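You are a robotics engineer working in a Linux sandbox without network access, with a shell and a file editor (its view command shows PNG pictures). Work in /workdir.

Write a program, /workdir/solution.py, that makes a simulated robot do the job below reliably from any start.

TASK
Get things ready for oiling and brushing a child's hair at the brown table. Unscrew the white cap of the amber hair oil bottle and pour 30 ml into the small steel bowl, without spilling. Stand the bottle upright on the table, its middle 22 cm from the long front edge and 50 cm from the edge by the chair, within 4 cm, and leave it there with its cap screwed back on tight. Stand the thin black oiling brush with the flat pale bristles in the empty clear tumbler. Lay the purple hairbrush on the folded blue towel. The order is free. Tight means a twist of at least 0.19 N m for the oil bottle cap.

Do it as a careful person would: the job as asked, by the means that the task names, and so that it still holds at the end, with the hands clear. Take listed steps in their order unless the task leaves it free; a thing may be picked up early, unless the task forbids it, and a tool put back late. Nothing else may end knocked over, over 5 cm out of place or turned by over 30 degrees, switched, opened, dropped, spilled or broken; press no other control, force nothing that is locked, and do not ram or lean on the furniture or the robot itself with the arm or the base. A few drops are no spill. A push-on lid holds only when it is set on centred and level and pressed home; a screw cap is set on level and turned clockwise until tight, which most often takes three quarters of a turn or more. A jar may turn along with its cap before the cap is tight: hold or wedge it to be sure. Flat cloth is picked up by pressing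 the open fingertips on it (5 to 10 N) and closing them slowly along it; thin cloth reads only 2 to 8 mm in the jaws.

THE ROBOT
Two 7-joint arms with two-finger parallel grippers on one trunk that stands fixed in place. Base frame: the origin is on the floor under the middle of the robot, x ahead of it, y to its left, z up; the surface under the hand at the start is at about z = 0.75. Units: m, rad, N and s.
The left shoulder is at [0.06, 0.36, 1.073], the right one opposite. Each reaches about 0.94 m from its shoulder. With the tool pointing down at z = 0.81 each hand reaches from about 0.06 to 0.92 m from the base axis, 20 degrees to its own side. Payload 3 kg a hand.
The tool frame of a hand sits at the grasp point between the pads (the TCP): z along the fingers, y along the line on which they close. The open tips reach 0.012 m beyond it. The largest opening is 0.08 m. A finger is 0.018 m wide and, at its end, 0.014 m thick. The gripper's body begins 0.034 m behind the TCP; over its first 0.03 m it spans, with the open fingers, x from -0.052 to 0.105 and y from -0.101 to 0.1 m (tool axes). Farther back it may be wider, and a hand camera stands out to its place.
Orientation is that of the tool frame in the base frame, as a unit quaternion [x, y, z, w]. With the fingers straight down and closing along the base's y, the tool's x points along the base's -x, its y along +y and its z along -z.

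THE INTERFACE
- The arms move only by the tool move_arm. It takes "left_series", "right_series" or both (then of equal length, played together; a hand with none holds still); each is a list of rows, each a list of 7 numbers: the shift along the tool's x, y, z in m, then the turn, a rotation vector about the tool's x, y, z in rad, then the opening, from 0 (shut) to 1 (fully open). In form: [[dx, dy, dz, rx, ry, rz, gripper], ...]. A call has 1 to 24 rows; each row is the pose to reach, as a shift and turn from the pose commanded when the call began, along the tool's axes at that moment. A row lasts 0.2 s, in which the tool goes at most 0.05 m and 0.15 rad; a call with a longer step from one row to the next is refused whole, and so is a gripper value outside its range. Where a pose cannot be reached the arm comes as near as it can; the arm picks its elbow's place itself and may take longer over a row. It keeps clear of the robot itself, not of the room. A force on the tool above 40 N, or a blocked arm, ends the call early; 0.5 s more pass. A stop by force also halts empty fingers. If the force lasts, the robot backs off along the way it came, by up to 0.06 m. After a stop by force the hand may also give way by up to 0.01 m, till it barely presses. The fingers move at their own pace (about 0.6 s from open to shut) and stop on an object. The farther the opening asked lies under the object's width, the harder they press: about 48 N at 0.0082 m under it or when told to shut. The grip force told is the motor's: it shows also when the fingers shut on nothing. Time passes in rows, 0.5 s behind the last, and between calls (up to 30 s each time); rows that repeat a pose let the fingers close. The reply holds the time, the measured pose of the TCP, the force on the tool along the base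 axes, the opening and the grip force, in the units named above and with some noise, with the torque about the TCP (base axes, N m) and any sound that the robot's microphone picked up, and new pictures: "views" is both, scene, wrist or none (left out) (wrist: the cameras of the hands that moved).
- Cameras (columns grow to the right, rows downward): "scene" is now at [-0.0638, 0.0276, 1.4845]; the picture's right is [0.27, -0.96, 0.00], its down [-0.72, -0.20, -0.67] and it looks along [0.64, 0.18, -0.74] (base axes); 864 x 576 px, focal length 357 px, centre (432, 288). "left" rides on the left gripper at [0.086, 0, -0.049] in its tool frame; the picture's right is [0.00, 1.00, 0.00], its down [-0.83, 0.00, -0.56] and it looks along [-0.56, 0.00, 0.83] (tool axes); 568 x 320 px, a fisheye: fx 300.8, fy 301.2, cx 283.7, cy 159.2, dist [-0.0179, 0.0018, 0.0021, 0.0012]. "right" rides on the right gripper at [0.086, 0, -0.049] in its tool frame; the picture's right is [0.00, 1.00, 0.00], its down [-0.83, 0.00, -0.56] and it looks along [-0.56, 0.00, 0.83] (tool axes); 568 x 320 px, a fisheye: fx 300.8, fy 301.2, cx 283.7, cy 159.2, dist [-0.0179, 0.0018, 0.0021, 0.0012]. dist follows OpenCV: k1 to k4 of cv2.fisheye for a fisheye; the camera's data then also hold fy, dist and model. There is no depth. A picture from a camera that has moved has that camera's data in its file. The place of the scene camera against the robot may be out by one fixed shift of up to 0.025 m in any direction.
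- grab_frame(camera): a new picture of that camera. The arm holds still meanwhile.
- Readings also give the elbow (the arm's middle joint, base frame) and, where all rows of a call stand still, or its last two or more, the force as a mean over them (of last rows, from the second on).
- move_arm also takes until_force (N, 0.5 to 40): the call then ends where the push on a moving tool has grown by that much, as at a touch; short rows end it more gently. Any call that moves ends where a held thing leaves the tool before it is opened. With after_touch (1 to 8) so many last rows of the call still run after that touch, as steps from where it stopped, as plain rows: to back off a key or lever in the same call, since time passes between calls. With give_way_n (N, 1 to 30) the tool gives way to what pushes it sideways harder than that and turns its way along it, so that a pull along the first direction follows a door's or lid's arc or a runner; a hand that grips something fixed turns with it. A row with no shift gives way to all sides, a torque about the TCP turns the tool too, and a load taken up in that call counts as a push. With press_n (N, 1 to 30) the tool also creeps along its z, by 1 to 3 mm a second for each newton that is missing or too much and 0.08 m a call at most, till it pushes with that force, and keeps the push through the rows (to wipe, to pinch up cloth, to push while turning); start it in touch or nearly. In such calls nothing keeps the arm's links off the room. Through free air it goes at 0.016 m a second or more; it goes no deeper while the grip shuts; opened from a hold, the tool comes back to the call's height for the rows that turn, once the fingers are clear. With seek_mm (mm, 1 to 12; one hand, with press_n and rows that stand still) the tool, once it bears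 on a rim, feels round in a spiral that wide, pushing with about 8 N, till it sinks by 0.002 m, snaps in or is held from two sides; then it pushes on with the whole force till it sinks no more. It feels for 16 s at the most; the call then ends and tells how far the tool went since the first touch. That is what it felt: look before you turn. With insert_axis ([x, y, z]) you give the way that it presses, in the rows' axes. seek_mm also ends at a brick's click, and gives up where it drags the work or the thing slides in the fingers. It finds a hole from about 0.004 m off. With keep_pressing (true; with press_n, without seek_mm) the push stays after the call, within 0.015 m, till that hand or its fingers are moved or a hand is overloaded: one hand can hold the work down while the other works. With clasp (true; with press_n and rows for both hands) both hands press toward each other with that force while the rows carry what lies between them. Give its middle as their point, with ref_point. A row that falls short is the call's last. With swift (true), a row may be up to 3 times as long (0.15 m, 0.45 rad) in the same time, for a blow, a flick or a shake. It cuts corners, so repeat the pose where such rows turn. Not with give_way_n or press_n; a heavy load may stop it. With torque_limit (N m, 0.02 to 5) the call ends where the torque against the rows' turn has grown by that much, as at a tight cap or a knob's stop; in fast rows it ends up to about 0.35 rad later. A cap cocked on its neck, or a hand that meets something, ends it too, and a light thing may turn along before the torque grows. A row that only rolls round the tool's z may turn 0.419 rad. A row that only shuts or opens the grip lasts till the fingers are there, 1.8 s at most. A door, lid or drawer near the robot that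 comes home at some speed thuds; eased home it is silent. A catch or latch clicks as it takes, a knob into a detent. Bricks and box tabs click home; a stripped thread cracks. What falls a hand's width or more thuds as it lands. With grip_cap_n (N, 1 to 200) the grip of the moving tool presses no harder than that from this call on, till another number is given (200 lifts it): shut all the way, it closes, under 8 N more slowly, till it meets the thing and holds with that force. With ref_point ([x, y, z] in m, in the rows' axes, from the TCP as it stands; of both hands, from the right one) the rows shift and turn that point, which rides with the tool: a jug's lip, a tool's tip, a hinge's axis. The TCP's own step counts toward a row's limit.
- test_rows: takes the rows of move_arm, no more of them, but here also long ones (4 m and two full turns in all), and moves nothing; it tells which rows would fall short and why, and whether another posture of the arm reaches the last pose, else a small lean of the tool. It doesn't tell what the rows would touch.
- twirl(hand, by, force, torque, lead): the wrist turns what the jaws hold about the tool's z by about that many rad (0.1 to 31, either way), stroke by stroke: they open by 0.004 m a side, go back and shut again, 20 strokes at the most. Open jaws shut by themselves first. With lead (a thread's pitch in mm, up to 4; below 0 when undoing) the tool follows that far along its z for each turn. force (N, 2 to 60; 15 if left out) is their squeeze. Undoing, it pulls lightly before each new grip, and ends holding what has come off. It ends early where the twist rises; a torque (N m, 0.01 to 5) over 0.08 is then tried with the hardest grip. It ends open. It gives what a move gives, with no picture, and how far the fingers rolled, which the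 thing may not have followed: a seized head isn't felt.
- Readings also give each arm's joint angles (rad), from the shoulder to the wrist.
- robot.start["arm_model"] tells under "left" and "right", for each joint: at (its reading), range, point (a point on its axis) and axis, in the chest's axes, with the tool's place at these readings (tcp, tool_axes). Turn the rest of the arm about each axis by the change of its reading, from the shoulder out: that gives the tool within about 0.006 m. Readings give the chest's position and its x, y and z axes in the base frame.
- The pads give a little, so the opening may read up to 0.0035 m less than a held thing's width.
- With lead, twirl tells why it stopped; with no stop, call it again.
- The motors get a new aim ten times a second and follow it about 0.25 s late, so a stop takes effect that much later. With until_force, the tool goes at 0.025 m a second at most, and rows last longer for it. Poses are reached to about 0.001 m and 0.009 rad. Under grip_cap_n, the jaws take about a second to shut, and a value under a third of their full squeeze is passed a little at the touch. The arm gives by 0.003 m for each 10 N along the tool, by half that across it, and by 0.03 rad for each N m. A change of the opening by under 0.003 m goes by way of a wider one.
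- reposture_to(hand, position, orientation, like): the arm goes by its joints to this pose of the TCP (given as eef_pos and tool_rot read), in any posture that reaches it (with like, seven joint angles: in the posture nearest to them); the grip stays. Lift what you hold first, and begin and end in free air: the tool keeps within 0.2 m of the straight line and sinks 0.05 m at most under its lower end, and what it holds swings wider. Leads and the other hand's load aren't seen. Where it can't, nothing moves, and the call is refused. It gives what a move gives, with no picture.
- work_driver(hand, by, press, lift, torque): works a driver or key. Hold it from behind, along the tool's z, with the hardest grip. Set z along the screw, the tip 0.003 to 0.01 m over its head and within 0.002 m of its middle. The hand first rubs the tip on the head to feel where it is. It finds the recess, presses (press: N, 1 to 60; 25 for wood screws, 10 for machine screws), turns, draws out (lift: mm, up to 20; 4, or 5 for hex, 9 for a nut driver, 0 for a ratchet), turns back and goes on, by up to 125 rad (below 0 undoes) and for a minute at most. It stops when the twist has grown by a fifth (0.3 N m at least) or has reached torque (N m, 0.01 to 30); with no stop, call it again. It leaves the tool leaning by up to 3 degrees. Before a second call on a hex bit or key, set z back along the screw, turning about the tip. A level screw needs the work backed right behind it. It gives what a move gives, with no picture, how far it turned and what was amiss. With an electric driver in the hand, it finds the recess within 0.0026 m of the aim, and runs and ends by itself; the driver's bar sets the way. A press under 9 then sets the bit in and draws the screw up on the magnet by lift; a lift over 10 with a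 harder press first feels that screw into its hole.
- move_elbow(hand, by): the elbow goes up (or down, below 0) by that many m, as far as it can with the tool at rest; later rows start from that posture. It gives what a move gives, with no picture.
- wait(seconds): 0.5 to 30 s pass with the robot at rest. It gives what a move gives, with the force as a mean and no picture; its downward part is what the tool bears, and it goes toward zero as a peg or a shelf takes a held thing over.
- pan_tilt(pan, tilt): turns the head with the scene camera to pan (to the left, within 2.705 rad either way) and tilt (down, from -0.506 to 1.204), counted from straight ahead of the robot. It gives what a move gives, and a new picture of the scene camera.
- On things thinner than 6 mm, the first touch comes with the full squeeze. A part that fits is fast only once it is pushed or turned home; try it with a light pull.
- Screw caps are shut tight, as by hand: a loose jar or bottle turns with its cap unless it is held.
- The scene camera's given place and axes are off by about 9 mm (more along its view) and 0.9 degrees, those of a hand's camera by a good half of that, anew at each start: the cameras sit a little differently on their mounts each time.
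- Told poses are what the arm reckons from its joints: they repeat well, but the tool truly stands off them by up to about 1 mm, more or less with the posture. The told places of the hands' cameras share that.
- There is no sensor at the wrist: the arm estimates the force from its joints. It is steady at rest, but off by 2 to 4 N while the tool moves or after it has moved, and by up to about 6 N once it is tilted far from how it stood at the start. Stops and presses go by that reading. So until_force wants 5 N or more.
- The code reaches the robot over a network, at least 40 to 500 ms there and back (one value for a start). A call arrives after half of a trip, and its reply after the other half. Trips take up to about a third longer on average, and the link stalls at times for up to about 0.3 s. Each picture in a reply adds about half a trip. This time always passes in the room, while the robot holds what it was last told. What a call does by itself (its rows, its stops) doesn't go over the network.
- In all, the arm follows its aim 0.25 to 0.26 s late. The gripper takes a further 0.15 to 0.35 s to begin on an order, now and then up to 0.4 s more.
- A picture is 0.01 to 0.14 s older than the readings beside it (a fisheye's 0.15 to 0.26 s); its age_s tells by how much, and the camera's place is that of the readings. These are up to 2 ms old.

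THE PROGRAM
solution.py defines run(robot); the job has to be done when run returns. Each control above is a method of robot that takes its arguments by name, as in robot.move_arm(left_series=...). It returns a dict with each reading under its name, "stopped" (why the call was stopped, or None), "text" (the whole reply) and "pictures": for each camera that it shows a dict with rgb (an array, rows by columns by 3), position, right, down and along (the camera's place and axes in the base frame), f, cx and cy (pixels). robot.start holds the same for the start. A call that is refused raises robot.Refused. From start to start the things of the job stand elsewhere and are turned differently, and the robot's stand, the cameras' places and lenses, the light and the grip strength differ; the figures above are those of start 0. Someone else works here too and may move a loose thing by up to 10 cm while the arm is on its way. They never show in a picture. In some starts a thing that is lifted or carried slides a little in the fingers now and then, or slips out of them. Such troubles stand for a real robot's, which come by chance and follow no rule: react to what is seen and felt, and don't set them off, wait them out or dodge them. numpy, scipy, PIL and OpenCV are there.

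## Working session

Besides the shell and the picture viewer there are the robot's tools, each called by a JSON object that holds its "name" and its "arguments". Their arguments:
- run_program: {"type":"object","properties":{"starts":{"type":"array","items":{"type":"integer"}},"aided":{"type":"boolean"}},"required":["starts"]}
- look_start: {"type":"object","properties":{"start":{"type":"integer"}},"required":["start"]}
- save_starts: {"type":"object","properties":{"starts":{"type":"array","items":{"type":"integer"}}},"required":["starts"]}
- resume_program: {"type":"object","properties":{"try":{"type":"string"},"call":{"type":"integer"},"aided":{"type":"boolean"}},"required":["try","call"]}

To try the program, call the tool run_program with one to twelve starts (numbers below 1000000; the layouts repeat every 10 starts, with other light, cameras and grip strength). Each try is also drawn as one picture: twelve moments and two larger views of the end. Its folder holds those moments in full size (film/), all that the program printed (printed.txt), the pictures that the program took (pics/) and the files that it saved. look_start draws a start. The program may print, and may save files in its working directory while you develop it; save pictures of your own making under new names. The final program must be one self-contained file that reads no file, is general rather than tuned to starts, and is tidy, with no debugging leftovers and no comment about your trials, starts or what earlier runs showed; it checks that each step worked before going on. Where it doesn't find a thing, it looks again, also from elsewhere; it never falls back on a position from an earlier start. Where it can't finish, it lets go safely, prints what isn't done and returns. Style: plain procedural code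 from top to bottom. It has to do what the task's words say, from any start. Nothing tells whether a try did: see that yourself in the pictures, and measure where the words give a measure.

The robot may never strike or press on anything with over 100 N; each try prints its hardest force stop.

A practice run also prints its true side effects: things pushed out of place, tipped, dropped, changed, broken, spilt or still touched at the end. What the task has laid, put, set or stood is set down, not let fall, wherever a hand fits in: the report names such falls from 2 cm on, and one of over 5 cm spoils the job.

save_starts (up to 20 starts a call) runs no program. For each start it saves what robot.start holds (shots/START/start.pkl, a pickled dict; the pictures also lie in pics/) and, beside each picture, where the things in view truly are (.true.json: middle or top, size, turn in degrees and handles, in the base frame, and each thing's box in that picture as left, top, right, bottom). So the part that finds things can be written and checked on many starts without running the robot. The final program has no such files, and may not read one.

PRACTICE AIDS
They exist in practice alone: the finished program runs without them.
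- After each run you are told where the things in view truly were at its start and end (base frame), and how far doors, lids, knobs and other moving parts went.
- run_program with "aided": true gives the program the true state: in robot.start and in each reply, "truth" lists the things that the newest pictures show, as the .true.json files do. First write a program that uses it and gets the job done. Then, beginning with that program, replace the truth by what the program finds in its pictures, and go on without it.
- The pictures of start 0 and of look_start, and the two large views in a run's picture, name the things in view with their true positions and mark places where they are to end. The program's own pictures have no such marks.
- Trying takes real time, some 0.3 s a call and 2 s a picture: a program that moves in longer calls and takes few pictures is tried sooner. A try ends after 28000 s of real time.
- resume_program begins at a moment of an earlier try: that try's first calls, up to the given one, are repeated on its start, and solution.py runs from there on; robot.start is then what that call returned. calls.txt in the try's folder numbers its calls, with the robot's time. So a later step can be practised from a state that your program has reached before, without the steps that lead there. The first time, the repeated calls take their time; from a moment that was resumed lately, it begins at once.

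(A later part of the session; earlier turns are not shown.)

{"name": "run_program", "arguments": {"starts": [1,2,3,4,5,6,7,8,9], "aided": true}}

```text
start 1: the program crashed; ended at 182 s after 91 calls; force stops 1, the hardest at 40 N; side effects: oil tipped; oil is still touched; oil/cap is still touched; picture: runs/007_start1/film.png
truly, at the start (base frame, m): hair oil bottle middle [0.511, -0.009, 0.811], turned -91.0 degrees; steel oil bowl middle [0.499, -0.317, 0.769], turned 163.0 degrees; table front strip top [0.428, 0.14, 0.75], turned -90.0 degrees; oiling brush middle [0.377, -0.275, 0.754], turned 94.0 degrees; tumbler middle [0.707, 0.116, 0.799], turned 169.0 degrees; hairbrush middle [0.363, 0.013, 0.77], turned 91.0 degrees; folded hand towel middle [0.402, 0.295, 0.777], turned 103.0 degrees; oil bottle cap middle [0.511, -0.009, 0.869], turned -91.0 degrees; charging plug middle [0.624, 0.245, 0.753], turned 141.0 degrees; hair piece middle [0.61, -0.325, 0.753], its own corners [[0.591, -0.185, 0.753], [0.571, -0.425, 0.753], [0.643, -0.465, 0.753], [0.629, -0.185, 0.753]], 100% lying open; phone middle [0.696, 0.352, 0.754], turned 141.0 degrees; folded notice middle [0.624, 0.443, 0.765], its own corners [[0.54, 0.408, 0.75], [0.56, 0.392, 0.807], [0.661, 0.516, 0.807], [0.641, 0.532, 0.75]], 53% lying open; hair band middle [0.675, -0.203, 0.752]
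truly, at the end (base frame, m): hair oil bottle middle [0.514, -0.378, 0.842], turned -89.0 degrees; steel oil bowl middle [0.499, -0.317, 0.769], turned 163.0 degrees; table front strip top [0.428, 0.14, 0.75], turned -90.0 degrees; oiling brush middle [0.365, -0.21, 0.754], turned 100.0 degrees; tumbler middle [0.707, 0.116, 0.799], turned 169.0 degrees; hairbrush middle [0.363, 0.015, 0.77], turned 92.0 degrees; folded hand towel middle [0.403, 0.295, 0.777], turned 104.0 degrees; oil bottle cap middle [0.485, -0.115, 1.023], turned 91.0 degrees; hair piece middle [0.61, -0.325, 0.753], its own corners [[0.591, -0.185, 0.753], [0.571, -0.425, 0.753], [0.643, -0.465, 0.753], [0.629, -0.185, 0.753]], 100% lying open; hair band crimp middle [0.675, -0.219, 0.753], turned -90.0 degrees; hair band middle [0.675, -0.203, 0.752]; section clip jaw middle [0.77, -0.34, 0.758], turned to -0.0 degrees (shut 0.0, open 26.0); section clip middle [0.77, -0.335, 0.751], turned -86.0 degrees; pin box lid middle [0.778, -0.208, 0.774], turned to -0.0 degrees (shut 0.0, open 115.0); pin box middle [0.778, -0.207, 0.76], turned -34.0 degrees; dressing comb middle [0.67, -0.078, 0.752], turned -20.0 degrees
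truly, parts that move: section clip jaw turns from 0 (shut) to 26 (open) degrees: -0 at the start, -0 to -0 on the way, -0 at the end; pin box lid turns from 0 (shut) to 115 (open) degrees: -0 at the start, -0 to -0 on the way, -0 at the end; orange hair clip jaw turns from 0 (shut) to 26 (open) degrees: -0 at the start, -0 to -0 on the way, -0 at the end; card wallet flap turns from 0 (shut) to 170 (open) degrees: -0 at the start, -0 to -0 on the way, -0 at the end; trinket box lid turns from 0 (shut) to 105 (open) degrees: -0 at the start, -0 to -0 on the way, -0 at the end; radio tuning knob turns from 0 (shut) to 270 (open) degrees: 0 at the start, 0 to 0 on the way, 0 at the end; sticker booklet cover turns from 0 (shut) to 180 (open) degrees: -0 at the start, -0 to -0 on the way, -0 at the end; radio volume knob turns from 0 (shut) to 270 (open) degrees: 0 at the start, 0 to 0 on the way, 0 at the end
 'foot_top_z': [0.749, 0.848]}
off right [0.0051 0.0146] [-2.094, 0.771, 2.286, 2.52, -0.579, 1.236, 0.211]
cap grip t 97.7 left open 0.0242 37.2 F [1.2, -0.2, -0.3] ('oil bottle cap', [-0.0, 0.0, 0.003], 0) ('hair oil bottle', [0.0, -0.001, 0.061], 0)
cap lift t 101.2 left open 0.0242 36.7 F [1.9, 0.7, -1.3] ('oil bottle cap', [-0.0, 0.0, 0.002], 1) ('hair oil bottle', [0.0, -0.001, 0.06], 1)
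side grip t 112.7 right open 0.0427 37.3 F [-2.1, 2.5, 1.3] ('hair oil bottle', [0.029, 0.0, -0.001], 1)
it has come off its thread and is still held ['fingers rolled: -5.603'] [-0.0006 -0.0006  0.0072]
cap off t 144.8 left open 0.0242 37.2 F [1.0, 1.0, -0.8] ('oil bottle cap', [-0.0, -0.0, 0.003], 0)
neck t 144.8 right open 0.0427 37.3 F [-1.4, 1.7, 1.8] ('hair oil bottle', [0.029, 0.0, -0.0], 0)
pour pre t 161.4 right open 0.0427 36.4 F [-1.5, 2.2, 0.5] ('hair oil bottle', [0.029, 0.0, -0.002], 56)
off left [0.1192 0.1061] [0.552, 0.225, 0.279, 1.967, 0.106, 0.759, -0.651]
off right [0.0082 0.2249] [-2.11, -1.192, 1.768, 2.227, 1.47, 1.723, 0.176]
off left [0.1813 0.1076] [0.552, 0.225, 0.278, 1.969, 0.106, 0.759, -0.651]
off right [0.0111 0.3296] [-2.11, -1.192, 1.768, 2.227, 1.47, 1.723, 0.176]
off right [0.0123 0.382 ] [-2.11, -1.192, 1.768, 2.227, 1.47, 1.723, 0.176]
off right [0.0125 0.4343] [-2.11, -1.192, 1.768, 2.227, 1.47, 1.723, 0.176]
Traceback (most recent call last):
  File "solution.py", line 197, in run
    hairbrush(robot); brush(robot); oil(robot)
                                    ~~~^^^^^^^
  File "solution.py", line 173, in oil
    go(robot,'right',*at(th),step=0.01,turn=0.02); note(robot.wait(seconds=2)); snap(robot,'left','pour%d'%th)
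    ~~^^^^^^^^^^^^^^^^^^^^^^^^^^^^^^^^^^^^^^^^^^^
  File "solution.py", line 48, in go
    return play(robot,{h:v+[v[-1]]*hold},**kw)
  File "solution.py", line 36, in play
    r=note(robot.move_arm(**{h+'_series':rows(h,v[i:i+24]) for h,v in paths.items()},**k))
           ~~~~~~~~~~~~~~^^^^^^^^^^^^^^^^^^^^^^^^^^^^^^^^^^^^^^^^^^^^^^^^^^^^^^^^^^^^^^^^
Refused: row 1 steps farther than a row can; nothing moved

start 2: the program ran to its end; ended at 247 s after 128 calls; force stops 0; side effects: oil brush on the floor; oil brush was dropped, not set down; picture: runs/007_start2/film.png
truly, at the start (base frame, m): hair oil bottle middle [0.479, 0.001, 0.811], turned 0.0 degrees; steel oil bowl middle [0.371, -0.232, 0.769], turned 168.0 degrees; table front strip top [0.428, 0.09, 0.75], turned -90.0 degrees; oiling brush middle [0.447, -0.378, 0.754], turned 172.0 degrees; tumbler middle [0.753, 0.027, 0.796], turned -13.0 degrees; hairbrush middle [0.381, -0.05, 0.77], turned -90.0 degrees; folded hand towel middle [0.393, 0.339, 0.777], turned 88.0 degrees; charging plug middle [0.624, 0.195, 0.753], turned 141.0 degrees; hair piece middle [0.61, -0.375, 0.753], its own corners [[0.591, -0.235, 0.753], [0.571, -0.475, 0.753], [0.643, -0.515, 0.753], [0.629, -0.235, 0.753]], 100% lying open; phone middle [0.696, 0.303, 0.754], turned 141.0 degrees; oil bottle cap middle [0.479, 0.001, 0.869], turned 0.0 degrees; hair band crimp middle [0.675, -0.269, 0.753], turned -90.0 degrees; hair band middle [0.675, -0.252, 0.752]; folded notice middle [0.623, 0.394, 0.765], its own corners [[0.54, 0.358, 0.75], [0.56, 0.342, 0.807], [0.661, 0.466, 0.807], [0.641, 0.483, 0.75]], 53% lying open; charging cable middle [0.801, 0.077, 0.762]; pin box lid middle [0.778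, -0.257, 0.774], turned to -0.0 degrees (shut 0.0, open 115.0)
truly, at the end (base frame, m): hair oil bottle middle [0.518, -0.042, 0.811], turned -1.0 degrees; steel oil bowl middle [0.371, -0.232, 0.769], turned 168.0 degrees; table front strip top [0.428, 0.09, 0.75], turned -90.0 degrees; tumbler middle [0.753, 0.027, 0.796], turned -13.0 degrees; hairbrush middle [0.394, 0.338, 0.825], turned -92.0 degrees; folded hand towel middle [0.393, 0.339, 0.777], turned 88.0 degrees; oil bottle cap middle [0.518, -0.042, 0.869], turned -89.0 degrees; folded notice middle [0.623, 0.394, 0.765], its own corners [[0.54, 0.358, 0.75], [0.56, 0.342, 0.807], [0.661, 0.466, 0.807], [0.641, 0.483, 0.75]], 53% lying open; hair piece middle [0.61, -0.375, 0.753], its own corners [[0.591, -0.235, 0.753], [0.571, -0.475, 0.753], [0.643, -0.515, 0.753], [0.629, -0.235, 0.753]], 100% lying open; charging plug middle [0.624, 0.195, 0.753], turned 141.0 degrees; hair band middle [0.675, -0.252, 0.752]; phone middle [0.696, 0.303, 0.754], turned 141.0 degrees; dressing comb middle [0.67, -0.128, 0.752], turned -19.0 degrees
truly, parts that move: pin box lid turns from 0 (shut) to 115 (open) degrees: -0 at the start, -0 to -0 on the way, -0 at the end; section clip jaw turns from 0 (shut) to 26 (open) degrees: -0 at the start, -0 to -0 on the way, -0 at the end; orange hair clip jaw turns from 0 (shut) to 26 (open) degrees: -0 at the start, -0 to -0 on the way, -0 at the end; card wallet flap turns from 0 (shut) to 170 (open) degrees: -0 at the start, -0 to -0 on the way, -0 at the end; trinket box lid turns from 0 (shut) to 105 (open) degrees: -0 at the start, -0 to -0 on the way, -0 at the end; sticker booklet cover turns from 0 (shut) to 180 (open) degrees: -0 at the start, -0 to -0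 on the way, -0 at the end; radio tuning knob turns from 0 (shut) to 270 (open) degrees: 0 at the start, 0 to 0 on the way, 0 at the end; radio volume knob turns from 0 (shut) to 270 (open) degrees: 0 at the start, 0 to 0 on the way, 0 at the end
[-1.3, -0.4, -2.2] ('oiling brush', [1.057, 0.15, 0.121], 0)
tip [0.7517 0.0264 0.7548] {'name': 'oiling brush', 'centre': [0.265, -0.303, 0.004], 'size': [0.169, 0.034, 0.008], 'yaw': -6.0, 'tilt': 0, 'foot_top_z': [0.0, 0.008]}
{'name': 'oiling brush', 'centre': [0.265, -0.303, 0.004], 'size': [0.169, 0.034, 0.008], 'yaw': -6.0, 'tilt': 0, 'foot_top_z': [0.0, 0.008]} {'name': 'tumbler', 'centre': [0.753, 0.027, 0.796], 'size': [0.08, 0.078, 0.092], 'yaw': -13.0, 'tilt': 0, 'foot_top_z': [0.75, 0.842]}
cap grip t 81.0 left open 0.0239 48.0 F [-2.0, 2.9, 0.5] ('oil bottle cap', [0.0, -0.0, 0.004], 0) ('hair oil bottle', [0.0, -0.0, 0.062], 0)
cap lift t 84.2 left open 0.0239 48.3 F [-0.5, 1.3, -4.0] ('oil bottle cap', [0.0, -0.0, 0.005], 0) ('hair oil bottle', [0.0, -0.0, 0.063], 0)
side grip t 94.3 right open 0.0422 47.7 F [3.8, -5.0, -4.4] ('hair oil bottle', [0.03, -0.0, -0.001], 0)
it has come off its thread and is still held ['fingers rolled: -5.603'] [0.0001 0.0007 0.0078]
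cap off t 126.8 left open 0.0239 47.2 F [0.0, -0.7, 0.8] ('oil bottle cap', [0.0, 0.0, 0.004], 0)
neck t 126.8 right open 0.0422 47.7 F [2.7, -3.7, -4.3] ('hair oil bottle', [0.03, -0.0, 0.0], 0)
pour pre t 141.5 right open 0.0422 47.2 F [1.8, -2.2, -2.7] ('hair oil bottle', [0.03, 0.0, -0.0], 55)
poured L t 176.6 left open 0.0239 46.9 F [0.3, 1.1, 0.0] ('oil bottle cap', [-0.001, -0.001, 0.005], 20)
poured R t 176.6 right open 0.0418 47.0 F [1.4, -1.1, -2.4] ('hair oil bottle', [0.029, 0.0, -0.0], 70)
back R t 189.8 right open 0.0418 47.3 F [3.3, -4.3, -6.5] ('hair oil bottle', [0.03, 0.0, -0.001], 0)
back L t 192.4 left open 0.0239 47.3 F [-0.9, 0.9, 0.7] ('oil bottle cap', [-0.001, -0.0, 0.004], 0)
offset [-0.001 -0.001  0.   ]
STOP ['left'] stopped in row 1 (left hand): the force on the tool changed by as much as was asked; the commanded pose now lies on the row's line, as far along as the tool got
seat [0.0002 0.0005 0.002 ]
the twist at the wrist rose to the torque asked for ['fingers rolled: 4.485'] [ 0.0007  0.0005 -0.0007]
cap on t 221.8 left open 0.0381 0.0 F [-1.5, 1.4, -1.5] ('oil bottle cap', [-0.001, -0.001, 0.004], 0)
[0.    0.    0.058] -89.0 -1.0
goal t 238.9 left open 0.0239 48.3 F [-0.7, 2.4, 0.3] ('oil bottle cap', [-0.001, -0.001, 0.006], 0) ('hair oil bottle', [-0.001, -0.001, 0.064], 0)
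STOP ['left'] stopped in row 1 (left hand): the force on the tool changed by as much as was asked; the commanded pose now lies on the row's line, as far along as the tool got

start 3: the program ran to its end; ended at 284 s after 129 calls; force stops 0; side effects: none; picture: runs/007_start3/film.png
truly, at the start (base frame, m): hair oil bottle middle [0.576, 0.044, 0.811], turned 103.0 degrees; steel oil bowl middle [0.549, -0.13, 0.769], turned 165.0 degrees; table front strip top [0.478, 0.09, 0.75], turned -90.0 degrees; oiling brush middle [0.409, -0.309, 0.754], turned 35.0 degrees; tumbler middle [0.78, 0.08, 0.798], turned -133.0 degrees; hairbrush middle [0.431, -0.05, 0.77], turned -90.0 degrees; folded hand towel middle [0.476, 0.184, 0.777], turned -2.0 degrees; oil bottle cap middle [0.576, 0.044, 0.869], turned 103.0 degrees; hair piece middle [0.66, -0.375, 0.753], its own corners [[0.641, -0.235, 0.753], [0.621, -0.475, 0.753], [0.693, -0.515, 0.753], [0.679, -0.235, 0.753]], 100% lying open; charging plug middle [0.674, 0.195, 0.753], turned 141.0 degrees; hair band middle [0.725, -0.253, 0.752]; pin box lid middle [0.828, -0.258, 0.774], turned to -0.0 degrees (shut 0.0, open 115.0); talc bottle cap middle [0.972, -0.253, 0.889], turned -36.0 degrees; phone middle [0.746, 0.302, 0.754], turned 141.0 degrees; folded notice middle [0.674, 0.393, 0.765], its own corners [[0.59, 0.358, 0.75], [0.61, 0.342, 0.807], [0.711, 0.466, 0.807], [0.691, 0.482, 0.75]], 53% lying open; pin box middle [0.828, -0.257, 0.76], turned -34.0 degrees
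truly, at the end (base frame, m): hair oil bottle middle [0.57, -0.038, 0.811], turned 102.0 degrees; steel oil bowl middle [0.549, -0.13, 0.769], turned 165.0 degrees; table front strip top [0.478, 0.09, 0.75], turned -90.0 degrees; oiling brush middle [0.409, -0.309, 0.754], turned 35.0 degrees; tumbler middle [0.78, 0.08, 0.798], turned -133.0 degrees; hairbrush middle [0.475, 0.184, 0.825], turned -3.0 degrees; folded hand towel middle [0.476, 0.184, 0.777], turned -2.0 degrees; oil bottle cap middle [0.57, -0.038, 0.869], turned 10.0 degrees; hair piece middle [0.66, -0.375, 0.753], its own corners [[0.641, -0.235, 0.753], [0.621, -0.475, 0.753], [0.693, -0.515, 0.753], [0.679, -0.235, 0.753]], 100% lying open; folded notice middle [0.674, 0.393, 0.765], its own corners [[0.59, 0.358, 0.75], [0.61, 0.342, 0.807], [0.711, 0.466, 0.807], [0.691, 0.482, 0.75]], 53% lying open; charging plug middle [0.674, 0.195, 0.753], turned 141.0 degrees; hair band middle [0.725, -0.253, 0.752]; phone middle [0.746, 0.302, 0.754], turned 141.0 degrees
truly, parts that move: pin box lid turns from 0 (shut) to 115 (open) degrees: -0 at the start, -0 to -0 on the way, -0 at the end; section clip jaw turns from 0 (shut) to 26 (open) degrees: -0 at the start, -0 to -0 on the way, -0 at the end; orange hair clip jaw turns from 0 (shut) to 26 (open) degrees: -0 at the start, -0 to -0 on the way, -0 at the end; card wallet flap turns from 0 (shut) to 170 (open) degrees: -0 at the start, -0 to -0 on the way, -0 at the end; trinket box lid turns from 0 (shut) to 105 (open) degrees: -0 at the start, -0 to -0 on the way, -0 at the end; right arm of the glasses turns from 0 (shut) to 78 (open) degrees: -0 at the start, -0 to -0 on the way, -0 at the end; left arm of the glasses turns from 0 (shut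) to 78 (open) degrees: -0 at the start, -0 to -0 on the way, -0 at the end
.0, -0.4, 2.9] ('oiling brush', [-0.272, -0.381, -0.203], 0)
tip [0.7786 0.08   0.7548] {'name': 'oiling brush', 'centre': [0.409, -0.309, 0.754], 'size': [0.169, 0.034, 0.008], 'yaw': 35.0, 'tilt': 0, 'foot_top_z': [0.75, 0.758]}
{'name': 'oiling brush', 'centre': [0.409, -0.309, 0.754], 'size': [0.169, 0.034, 0.008], 'yaw': 35.0, 'tilt': 0, 'foot_top_z': [0.75, 0.758]} {'name': 'tumbler', 'centre': [0.78, 0.08, 0.798], 'size': [0.08, 0.078, 0.092], 'yaw': -133.0, 'tilt': 4, 'foot_top_z': [0.749, 0.847]}
cap grip t 99.9 left open 0.024 36.6 F [1.1, 0.5, 0.8] ('oil bottle cap', [0.001, 0.0, 0.003], 0) ('hair oil bottle', [0.001, -0.001, 0.061], 0)
cap lift t 104.5 left open 0.024 36.5 F [0.1, 0.0, -0.3] ('oil bottle cap', [0.0, 0.0, 0.003], 0) ('hair oil bottle', [0.001, 0.0, 0.061], 0)
side grip t 116.9 right open 0.0423 36.8 F [2.3, -3.4, 3.1] ('hair oil bottle', [0.029, -0.0, -0.0], 0)
it has come off its thread and is still held ['fingers rolled: -5.603'] [-0.0012  0.0009  0.0081]
cap off t 149.4 left open 0.024 36.6 F [0.7, -0.1, 0.4] ('oil bottle cap', [0.0, 0.001, 0.002], 1)
neck t 149.4 right open 0.0423 37.2 F [2.4, -0.8, 1.5] ('hair oil bottle', [0.03, -0.0, 0.0], 0)
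pour pre t 164.9 right open 0.0423 36.5 F [0.5, 0.1, 1.5] ('hair oil bottle', [0.03, -0.001, -0.001], 55)
poured L t 208.2 left open 0.024 37.4 F [1.8, -0.3, 1.0] ('oil bottle cap', [-0.0, -0.0, 0.002], 20)
poured R t 208.2 right open 0.042 36.3 F [0.8, -1.5, 2.7] ('hair oil bottle', [0.03, -0.001, -0.001], 70)
back R t 221.2 right open 0.042 36.6 F [1.3, -1.2, 3.2] ('hair oil bottle', [0.029, -0.0, -0.0], 0)
back L t 224.7 left open 0.024 37.2 F [0.9, -0.7, 0.3] ('oil bottle cap', [0.001, -0.0, 0.003], 1)
offset [ 0.002 -0.002  0.   ]
STOP ['left'] stopped in row 1 (left hand): the force on the tool changed by as much as was asked; the commanded pose now lies on the row's line, as far along as the tool got
seat [ 0.0005 -0.0009  0.0005]
the twist at the wrist rose to the torque asked for ['fingers rolled: 4.485'] [ 0.0005 -0.0004 -0.0018]
cap on t 255.0 left open 0.0381 0.1 F [0.9, -0.6, 0.3] ('oil bottle cap', [-0.001, 0.0, 0.003], 1)
[ 0.    -0.001  0.058] 10.0 102.0
goal t 274.4 left open 0.0243 36.4 F [1.3, -0.6, 0.9] ('oil bottle cap', [0.001, 0.001, 0.005], 1) ('hair oil bottle', [0.001, -0.0, 0.063], 1)
STOP ['left'] stopped in row 1 (left hand): the force on the tool changed by as much as was asked; the commanded pose now lies on the row's line, as far along as the tool got

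start 4: the program ran to its end; ended at 286 s after 129 calls; force stops 0; side effects: none; picture: runs/007_start4/film.png
truly, at the start (base frame, m): hair oil bottle middle [0.507, 0.04, 0.811], turned 70.0 degrees; steel oil bowl middle [0.506, -0.086, 0.769], turned -77.0 degrees; table front strip top [0.428, 0.19, 0.75], turned -90.0 degrees; oiling brush middle [0.407, -0.222, 0.754], turned 80.0 degrees; tumbler middle [0.803, 0.098, 0.796], turned -66.0 degrees; hairbrush middle [0.39, 0.043, 0.77], turned 92.0 degrees; folded hand towel middle [0.44, 0.33, 0.777], turned -90.0 degrees; oil bottle cap middle [0.507, 0.04, 0.869], turned 70.0 degrees; hair piece middle [0.61, -0.275, 0.753], its own corners [[0.591, -0.135, 0.753], [0.571, -0.375, 0.753], [0.643, -0.415, 0.753], [0.629, -0.135, 0.753]], 100% lying open; hair band middle [0.675, -0.153, 0.752]; pin box lid middle [0.778, -0.158, 0.774], turned to -0.0 degrees (shut 0.0, open 115.0); section clip jaw middle [0.77, -0.29, 0.758], turned to -0.0 degrees (shut 0.0, open 26.0); section clip middle [0.77, -0.285, 0.751], turned -86.0 degrees; talc bottle cap middle [0.922, -0.153, 0.889], turned -36.0 degrees; pin box middle [0.778, -0.157, 0.76], turned -34.0 degrees; charging plug middle [0.624, 0.295, 0.753], turned 141.0 degrees
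truly, at the end (base frame, m): hair oil bottle middle [0.522, 0.059, 0.811], turned 71.0 degrees; steel oil bowl middle [0.506, -0.086, 0.769], turned -77.0 degrees; table front strip top [0.428, 0.19, 0.75], turned -90.0 degrees; oiling brush middle [0.803, 0.121, 0.832], turned -90.0 degrees; tumbler middle [0.803, 0.098, 0.796], turned -66.0 degrees; hairbrush middle [0.439, 0.329, 0.825], turned 89.0 degrees; folded hand towel middle [0.44, 0.33, 0.777], turned -90.0 degrees; oil bottle cap middle [0.522, 0.059, 0.869], turned -17.0 degrees; hair piece middle [0.61, -0.275, 0.753], its own corners [[0.591, -0.135, 0.753], [0.571, -0.375, 0.753], [0.643, -0.415, 0.753], [0.629, -0.135, 0.753]], 100% lying open; charging plug middle [0.624, 0.295, 0.753], turned 141.0 degrees; folded notice middle [0.624, 0.493, 0.765], its own corners [[0.54, 0.458, 0.75], [0.56, 0.442, 0.807], [0.661, 0.566, 0.807], [0.641, 0.582, 0.75]], 53% lying open; phone middle [0.696, 0.402, 0.754], turned 141.0 degrees; hair band middle [0.675, -0.153, 0.752]
truly, parts that move: pin box lid turns from 0 (shut) to 115 (open) degrees: -0 at the start, -0 to -0 on the way, -0 at the end; section clip jaw turns from 0 (shut) to 26 (open) degrees: -0 at the start, -0 to -0 on the way, -0 at the end; orange hair clip jaw turns from 0 (shut) to 26 (open) degrees: -0 at the start, -0 to -0 on the way, -0 at the end; card wallet flap turns from 0 (shut) to 170 (open) degrees: -0 at the start, -0 to -0 on the way, -0 at the end; trinket box lid turns from 0 (shut) to 105 (open) degrees: -0 at the start, -0 to -0 on the way, -0 at the end; sticker booklet cover turns from 0 (shut) to 180 (open) degrees: -0 at the start, -0 to -0 on the way, -0 at the end; radio tuning knob turns from 0 (shut) to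 270 (open) degrees: 0 at the start, 0 to 0 on the way, 0 at the end; radio volume knob turns from 0 (shut) to 270 (open) degrees: 0 at the start, 0 to 0 on the way, 0 at the end
 ('oiling brush', [-0.048, -0.0, 0.019], 75)
tip [0.7999 0.096  0.8048] {'name': 'oiling brush', 'centre': [0.799, 0.118, 0.886], 'size': [0.169, 0.034, 0.008], 'yaw': -88.0, 'tilt': 75, 'foot_top_z': [0.804, 0.969]}
{'name': 'oiling brush', 'centre': [0.803, 0.121, 0.832], 'size': [0.169, 0.034, 0.008], 'yaw': -90.0, 'tilt': 55, 'foot_top_z': [0.761, 0.904]} {'name': 'tumbler', 'centre': [0.803, 0.098, 0.796], 'size': [0.08, 0.078, 0.092], 'yaw': -66.0, 'tilt': 0, 'foot_top_z': [0.75, 0.842]}
cap grip t 103.4 left open 0.0239 41.0 F [-0.2, -1.2, 2.1] ('oil bottle cap', [0.0, -0.001, 0.003], 0) ('hair oil bottle', [0.0, 0.0, 0.061], 0)
cap lift t 107.5 left open 0.0239 40.8 F [0.4, -1.1, 0.1] ('oil bottle cap', [0.0, -0.0, 0.003], 1) ('hair oil bottle', [-0.0, 0.0, 0.061], 1)
side grip t 119.7 right open 0.0424 41.1 F [-1.9, -3.8, -1.5] ('hair oil bottle', [0.028, -0.0, 0.0], 1)
it has come off its thread and is still held ['fingers rolled: -5.603'] [ 0.0006 -0.0004  0.008 ]
cap off t 152.2 left open 0.0239 41.4 F [-0.5, -2.8, 0.9] ('oil bottle cap', [0.0, 0.0, 0.004], 0)
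neck t 152.2 right open 0.0422 40.5 F [0.5, -1.1, -2.8] ('hair oil bottle', [0.029, -0.001, 0.0], 0)
pour pre t 167.1 right open 0.0422 40.7 F [-0.3, -1.3, -2.5] ('hair oil bottle', [0.029, -0.0, -0.0], 54)
poured L t 209.9 left open 0.0239 41.7 F [-1.7, -3.1, 1.3] ('oil bottle cap', [0.0, -0.0, 0.003], 20)
poured R t 209.9 right open 0.0422 39.4 F [0.4, 0.8, -1.8] ('hair oil bottle', [0.028, -0.001, 0.0], 70)
back R t 222.1 right open 0.0422 39.8 F [-2.2, -0.4, -3.3] ('hair oil bottle', [0.028, -0.0, 0.0], 1)
back L t 225.5 left open 0.0239 40.7 F [-2.9, -0.8, 2.6] ('oil bottle cap', [0.0, -0.0, 0.003], 0)
offset [ 0.    -0.001  0.   ]
STOP ['left'] stopped in row 1 (left hand): the force on the tool changed by as much as was asked; the commanded pose now lies on the row's line, as far along as the tool got
seat [ 0.0006 -0.0004  0.0014]
the twist at the wrist rose to the torque asked for ['fingers rolled: 4.468'] [-0.0002 -0.0007 -0.0017]
cap on t 256.2 left open 0.0384 0.0 F [-1.8, -1.0, 2.5] ('oil bottle cap', [0.002, -0.001, 0.003], 2)
[-0.001  0.001  0.058] -17.0 71.0
goal t 275.9 left open 0.0241 41.2 F [-3.2, -2.1, 1.0] ('oil bottle cap', [0.002, -0.001, 0.004], 2) ('hair oil bottle', [0.001, 0.0, 0.062], 2)
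STOP ['left'] stopped in row 1 (left hand): the force on the tool changed by as much as was asked; the commanded pose now lies on the row's line, as far along as the tool got

start 5: the program ran to its end; ended at 267 s after 128 calls; force stops 0; side effects: none; picture: runs/007_start5/film.png
truly, at the start (base frame, m): hair oil bottle middle [0.481, -0.009, 0.811], turned 81.0 degrees; steel oil bowl middle [0.486, -0.139, 0.769], turned -21.0 degrees; table front strip top [0.428, 0.09, 0.75], turned -90.0 degrees; oiling brush middle [0.416, -0.433, 0.754], turned -105.0 degrees; tumbler middle [0.727, 0.072, 0.798], turned -62.0 degrees; hairbrush middle [0.381, -0.05, 0.77], turned -90.0 degrees; folded hand towel middle [0.406, 0.226, 0.777], turned 92.0 degrees; oil bottle cap middle [0.481, -0.009, 0.869], turned 81.0 degrees; charging plug middle [0.624, 0.195, 0.753], turned 141.0 degrees; hair band middle [0.675, -0.253, 0.752]; hair piece middle [0.61, -0.375, 0.753], its own corners [[0.591, -0.235, 0.753], [0.571, -0.475, 0.753], [0.643, -0.515, 0.753], [0.629, -0.235, 0.753]], 100% lying open
truly, at the end (base frame, m): hair oil bottle middle [0.519, -0.039, 0.811], turned 75.0 degrees; steel oil bowl middle [0.486, -0.139, 0.769], turned -21.0 degrees; table front strip top [0.428, 0.09, 0.75], turned -90.0 degrees; oiling brush middle [0.741, 0.091, 0.833], turned -128.0 degrees; tumbler middle [0.726, 0.071, 0.798], turned -63.0 degrees; hairbrush middle [0.406, 0.225, 0.825], turned -88.0 degrees; folded hand towel middle [0.406, 0.226, 0.777], turned 92.0 degrees; oil bottle cap middle [0.519, -0.039, 0.869], turned -13.0 degrees; folded notice middle [0.624, 0.393, 0.765], its own corners [[0.54, 0.358, 0.75], [0.56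, 0.342, 0.807], [0.661, 0.466, 0.807], [0.641, 0.482, 0.75]], 53% lying open; hair piece middle [0.61, -0.375, 0.753], its own corners [[0.591, -0.235, 0.753], [0.571, -0.475, 0.753], [0.643, -0.515, 0.753], [0.629, -0.235, 0.753]], 100% lying open; charging plug middle [0.624, 0.195, 0.753], turned 141.0 degrees; hair band middle [0.675, -0.253, 0.752]; phone middle [0.696, 0.302, 0.754], turned 141.0 degrees; dressing comb middle [0.67, -0.128, 0.752], turned -20.0 degrees
truly, parts that move: pin box lid turns from 0 (shut) to 115 (open) degrees: -0 at the start, -0 to -0 on the way, -0 at the end; section clip jaw turns from 0 (shut) to 26 (open) degrees: -0 at the start, -0 to -0 on the way, -0 at the end; orange hair clip jaw turns from 0 (shut) to 26 (open) degrees: -0 at the start, -0 to -0 on the way, -0 at the end; card wallet flap turns from 0 (shut) to 170 (open) degrees: -0 at the start, -0 to -0 on the way, -0 at the end; trinket box lid turns from 0 (shut) to 105 (open) degrees: -0 at the start, -0 to -0 on the way, -0 at the end; sticker booklet cover turns from 0 (shut) to 180 (open) degrees: -0 at the start, -0 to -0 on the way, -0 at the end; radio tuning knob turns from 0 (shut) to 270 (open) degrees: 0 at the start, 0 to 0 on the way, 0 at the end; radio volume knob turns from 0 (shut) to 270 (open) degrees: 0 at the start, 0 to 0 on the way, 0 at the end
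 [-0.7, 2.8, -0.6] ('oiling brush', [0.085, 0.002, 0.043], 73)
tip [0.7361 0.0765 0.806 ] {'name': 'oiling brush', 'centre': [0.734, 0.079, 0.846], 'size': [0.169, 0.034, 0.008], 'yaw': -130.0, 'tilt': 73, 'foot_top_z': [0.764, 0.928]}
{'name': 'oiling brush', 'centre': [0.741, 0.091, 0.833], 'size': [0.169, 0.034, 0.008], 'yaw': -128.0, 'tilt': 52, 'foot_top_z': [0.763, 0.904]} {'name': 'tumbler', 'centre': [0.726, 0.071, 0.798], 'size': [0.08, 0.078, 0.092], 'yaw': -63.0, 'tilt': 5, 'foot_top_z': [0.749, 0.848]}
cap grip t 90.3 left open 0.024 37.8 F [-1.3, 0.7, 1.3] ('oil bottle cap', [0.0, -0.001, 0.003], 0) ('hair oil bottle', [0.0, -0.001, 0.061], 0)
cap lift t 93.9 left open 0.024 37.9 F [-2.4, 0.5, 0.7] ('oil bottle cap', [0.0, -0.0, 0.003], 0) ('hair oil bottle', [0.0, -0.0, 0.061], 0)
side grip t 105.9 right open 0.0426 36.9 F [1.3, 2.3, -4.0] ('hair oil bottle', [0.03, 0.0, -0.001], 0)
it has come off its thread and is still held ['fingers rolled: -5.603'] [0.0002 0.0004 0.0078]
cap off t 138.3 left open 0.0243 37.6 F [-0.5, 0.2, 2.7] ('oil bottle cap', [0.0, 0.0, 0.002], 0)
neck t 138.3 right open 0.0426 35.9 F [3.6, 1.1, -4.2] ('hair oil bottle', [0.029, -0.0, -0.001], 0)
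pour pre t 153.3 right open 0.0426 36.3 F [1.5, 2.7, -2.8] ('hair oil bottle', [0.029, -0.001, -0.0], 55)
poured L t 193.5 left open 0.024 37.8 F [-0.5, 1.2, 1.0] ('oil bottle cap', [0.0, -0.0, 0.003], 20)
poured R t 193.5 right open 0.0423 35.4 F [0.5, 1.9, -1.8] ('hair oil bottle', [0.028, 0.0, -0.001], 71)
back R t 206.0 right open 0.0423 35.8 F [1.6, 2.3, -4.4] ('hair oil bottle', [0.029, -0.0, -0.001], 1)
back L t 209.2 left open 0.024 37.2 F [-2.2, 2.6, 1.6] ('oil bottle cap', [0.0, 0.0, 0.004], 0)
offset [-0.001  0.     0.   ]
STOP ['left'] stopped in row 1 (left hand): the force on the tool changed by as much as was asked; the commanded pose now lies on the row's line, as far along as the tool got
seat [ 0.0003 -0.0004  0.0013]
the twist at the wrist rose to the torque asked for ['fingers rolled: 4.468'] [ 0.0002 -0.0009 -0.0011]
cap on t 239.1 left open 0.0381 0.0 F [0.1, 0.4, -1.3] ('oil bottle cap', [0.0, 0.0, 0.004], 1)
[ 0.001 -0.001  0.058] -13.0 75.0
goal t 258.0 left open 0.0243 38.0 F [-2.0, 1.2, 0.7] ('oil bottle cap', [0.0, -0.0, 0.004], 0) ('hair oil bottle', [0.0, -0.001, 0.062], 0)
STOP ['left'] stopped in row 1 (left hand): the force on the tool changed by as much as was asked; the commanded pose now lies on the row's line, as far along as the tool got

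start 6: the program ran to its end; ended at 255 s after 129 calls; force stops 1, the hardest at 40 N; side effects: hair was pushed out of place; picture: runs/007_start6/film.png
truly, at the start (base frame, m): hair oil bottle middle [0.492, 0.088, 0.811], turned 151.0 degrees; steel oil bowl middle [0.507, -0.214, 0.769], turned -78.0 degrees; table front strip top [0.478, 0.14, 0.75], turned -90.0 degrees; oiling brush middle [0.512, -0.378, 0.754], turned -9.0 degrees; tumbler middle [0.808, 0.182, 0.796], turned -58.0 degrees; hairbrush middle [0.385, -0.143, 0.77], turned -86.0 degrees; folded hand towel middle [0.458, 0.314, 0.777], turned -108.0 degrees; oil bottle cap middle [0.492, 0.088, 0.869], turned 151.0 degrees; hair piece middle [0.66, -0.325, 0.753], its own corners [[0.641, -0.185, 0.753], [0.621, -0.425, 0.753], [0.693, -0.465, 0.753], [0.679, -0.185, 0.753]], 100% lying open; charging plug middle [0.674, 0.245, 0.753], turned 141.0 degrees; hair band middle [0.725, -0.202, 0.752]; folded notice middle [0.673, 0.444, 0.765], its own corners [[0.59, 0.408, 0.75], [0.61, 0.392, 0.807], [0.711, 0.516, 0.807], [0.691, 0.533, 0.75]], 53% lying open; phone middle [0.746, 0.353, 0.754], turned 141.0 degrees
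truly, at the end (base frame, m): hair oil bottle middle [0.57, 0.011, 0.811], turned 151.0 degrees; steel oil bowl middle [0.507, -0.214, 0.769], turned -78.0 degrees; table front strip top [0.478, 0.14, 0.75], turned -90.0 degrees; oiling brush middle [0.682, -0.404, 0.754], turned 6.0 degrees; tumbler middle [0.808, 0.182, 0.796], turned -58.0 degrees; hairbrush middle [0.425, -0.085, 0.77], turned -85.0 degrees; folded hand towel middle [0.458, 0.314, 0.777], turned -108.0 degrees; oil bottle cap middle [0.57, 0.011, 0.869], turned 61.0 degrees; folded notice middle [0.673, 0.444, 0.765], its own corners [[0.59, 0.408, 0.75], [0.61, 0.392, 0.807], [0.711, 0.516, 0.807], [0.691, 0.533, 0.75]], 53% lying open; charging plug middle [0.674, 0.245, 0.753], turned 141.0 degrees; hair piece middle [0.711, -0.33, 0.754], its own corners [[0.613, -0.229, 0.753], [0.739, -0.431, 0.755], [0.82, -0.423, 0.753], [0.643, -0.206, 0.753]], 100% lying open; phone middle [0.746, 0.353, 0.754], turned 141.0 degrees; hair band middle [0.725, -0.202, 0.752]
truly, parts that move: section clip jaw turns from 0 (shut) to 26 (open) degrees: -0 at the start, -0 to -0 on the way, -0 at the end; pin box lid turns from 0 (shut) to 115 (open) degrees: -0 at the start, -0 to -0 on the way, -0 at the end; orange hair clip jaw turns from 0 (shut) to 26 (open) degrees: -0 at the start, -0 to -0 on the way, -0 at the end; card wallet flap turns from 0 (shut) to 170 (open) degrees: -0 at the start, -0 to -0 on the way, -0 at the end; trinket box lid turns from 0 (shut) to 105 (open) degrees: -0 at the start, -0 to -0 on the way, -0 at the end; sticker booklet cover turns from 0 (shut) to 180 (open) degrees: -0 at the start, -0 to -0 on the way, -0 at the end; radio tuning knob turns from 0 (shut) to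 270 (open) degrees: 0 at the start, 0 to 0 on the way, 0 at the end; radio volume knob turns from 0 (shut) to 270 (open) degrees: 0 at the start, 0 to 0 on the way, 0 at the end
0 30.5 F [-2.8, -0.1, -1.7] ('oiling brush', [0.562, -0.187, -0.258], 0)
tip [0.7928 0.1566 0.8638] {'name': 'oiling brush', 'centre': [0.682, -0.404, 0.754], 'size': [0.169, 0.034, 0.008], 'yaw': 6.0, 'tilt': 0, 'foot_top_z': [0.75, 0.758]}
{'name': 'oiling brush', 'centre': [0.682, -0.404, 0.754], 'size': [0.169, 0.034, 0.008], 'yaw': 6.0, 'tilt': 0, 'foot_top_z': [0.75, 0.758]} {'name': 'tumbler', 'centre': [0.808, 0.182, 0.796], 'size': [0.08, 0.078, 0.092], 'yaw': -58.0, 'tilt': 0, 'foot_top_z': [0.75, 0.842]}
cap grip t 88.4 left open 0.0239 42.1 F [0.4, -0.8, 0.8] ('oil bottle cap', [0.0, -0.001, 0.004], 0) ('hair oil bottle', [0.0, 0.0, 0.062], 0)
cap lift t 91.9 left open 0.0239 42.0 F [-1.0, -0.7, -0.9] ('oil bottle cap', [-0.0, -0.0, 0.005], 0) ('hair oil bottle', [-0.0, -0.0, 0.063], 0)
side grip t 102.3 right open 0.0419 41.5 F [-0.1, 2.9, -0.2] ('hair oil bottle', [0.03, 0.0, 0.001], 0)
it has come off its thread and is still held ['fingers rolled: -5.603'] [-0.0002 -0.0005  0.0085]
cap off t 133.9 left open 0.0239 42.2 F [-1.3, -1.3, -0.8] ('oil bottle cap', [-0.0, 0.0, 0.004], 1)
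neck t 133.9 right open 0.0419 42.2 F [-1.7, 3.4, 0.2] ('hair oil bottle', [0.03, 0.0, 0.0], 0)
pour pre t 148.1 right open 0.0419 42.0 F [-1.3, 1.0, -1.0] ('hair oil bottle', [0.03, 0.0, 0.0], 55)
poured L t 184.2 left open 0.0239 42.2 F [-0.6, -0.6, -1.7] ('oil bottle cap', [0.001, -0.001, 0.004], 20)
poured R t 184.2 right open 0.0419 41.4 F [-0.5, 0.7, -1.0] ('hair oil bottle', [0.03, 0.0, 0.0], 70)
back R t 197.0 right open 0.0419 41.5 F [-2.4, 2.3, -0.9] ('hair oil bottle', [0.03, 0.0, 0.001], 0)
back L t 199.7 left open 0.0239 41.5 F [-0.4, 0.1, 0.3] ('oil bottle cap', [0.0, -0.001, 0.005], 0)
offset [0. 0. 0.]
STOP ['left'] stopped in row 1 (left hand): the force on the tool changed by as much as was asked; the commanded pose now lies on the row's line, as far along as the tool got
seat [-0.0007 -0.0009  0.0019]
the twist at the wrist rose to the torque asked for ['fingers rolled: 4.468'] [-0.0007 -0.0013 -0.001 ]
cap on t 229.8 left open 0.0382 0.0 F [-0.7, -1.0, 0.3] ('oil bottle cap', [0.0, -0.0, 0.004], 0)
[0.001 0.    0.058] 61.0 151.0
goal t 247.2 left open 0.0241 42.1 F [-0.6, -0.5, 0.9] ('oil bottle cap', [-0.0, -0.001, 0.005], 0) ('hair oil bottle', [0.001, -0.001, 0.063], 0)
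STOP ['left'] stopped in row 1 (left hand): the force on the tool changed by as much as was asked; the commanded pose now lies on the row's line, as far along as the tool got

start 7: the program ran to its end; ended at 261 s after 129 calls; force stops 0; side effects: hairbrush was dropped, not set down; hairbrush was let fall 10 cm into its place; picture: runs/007_start7/film.png
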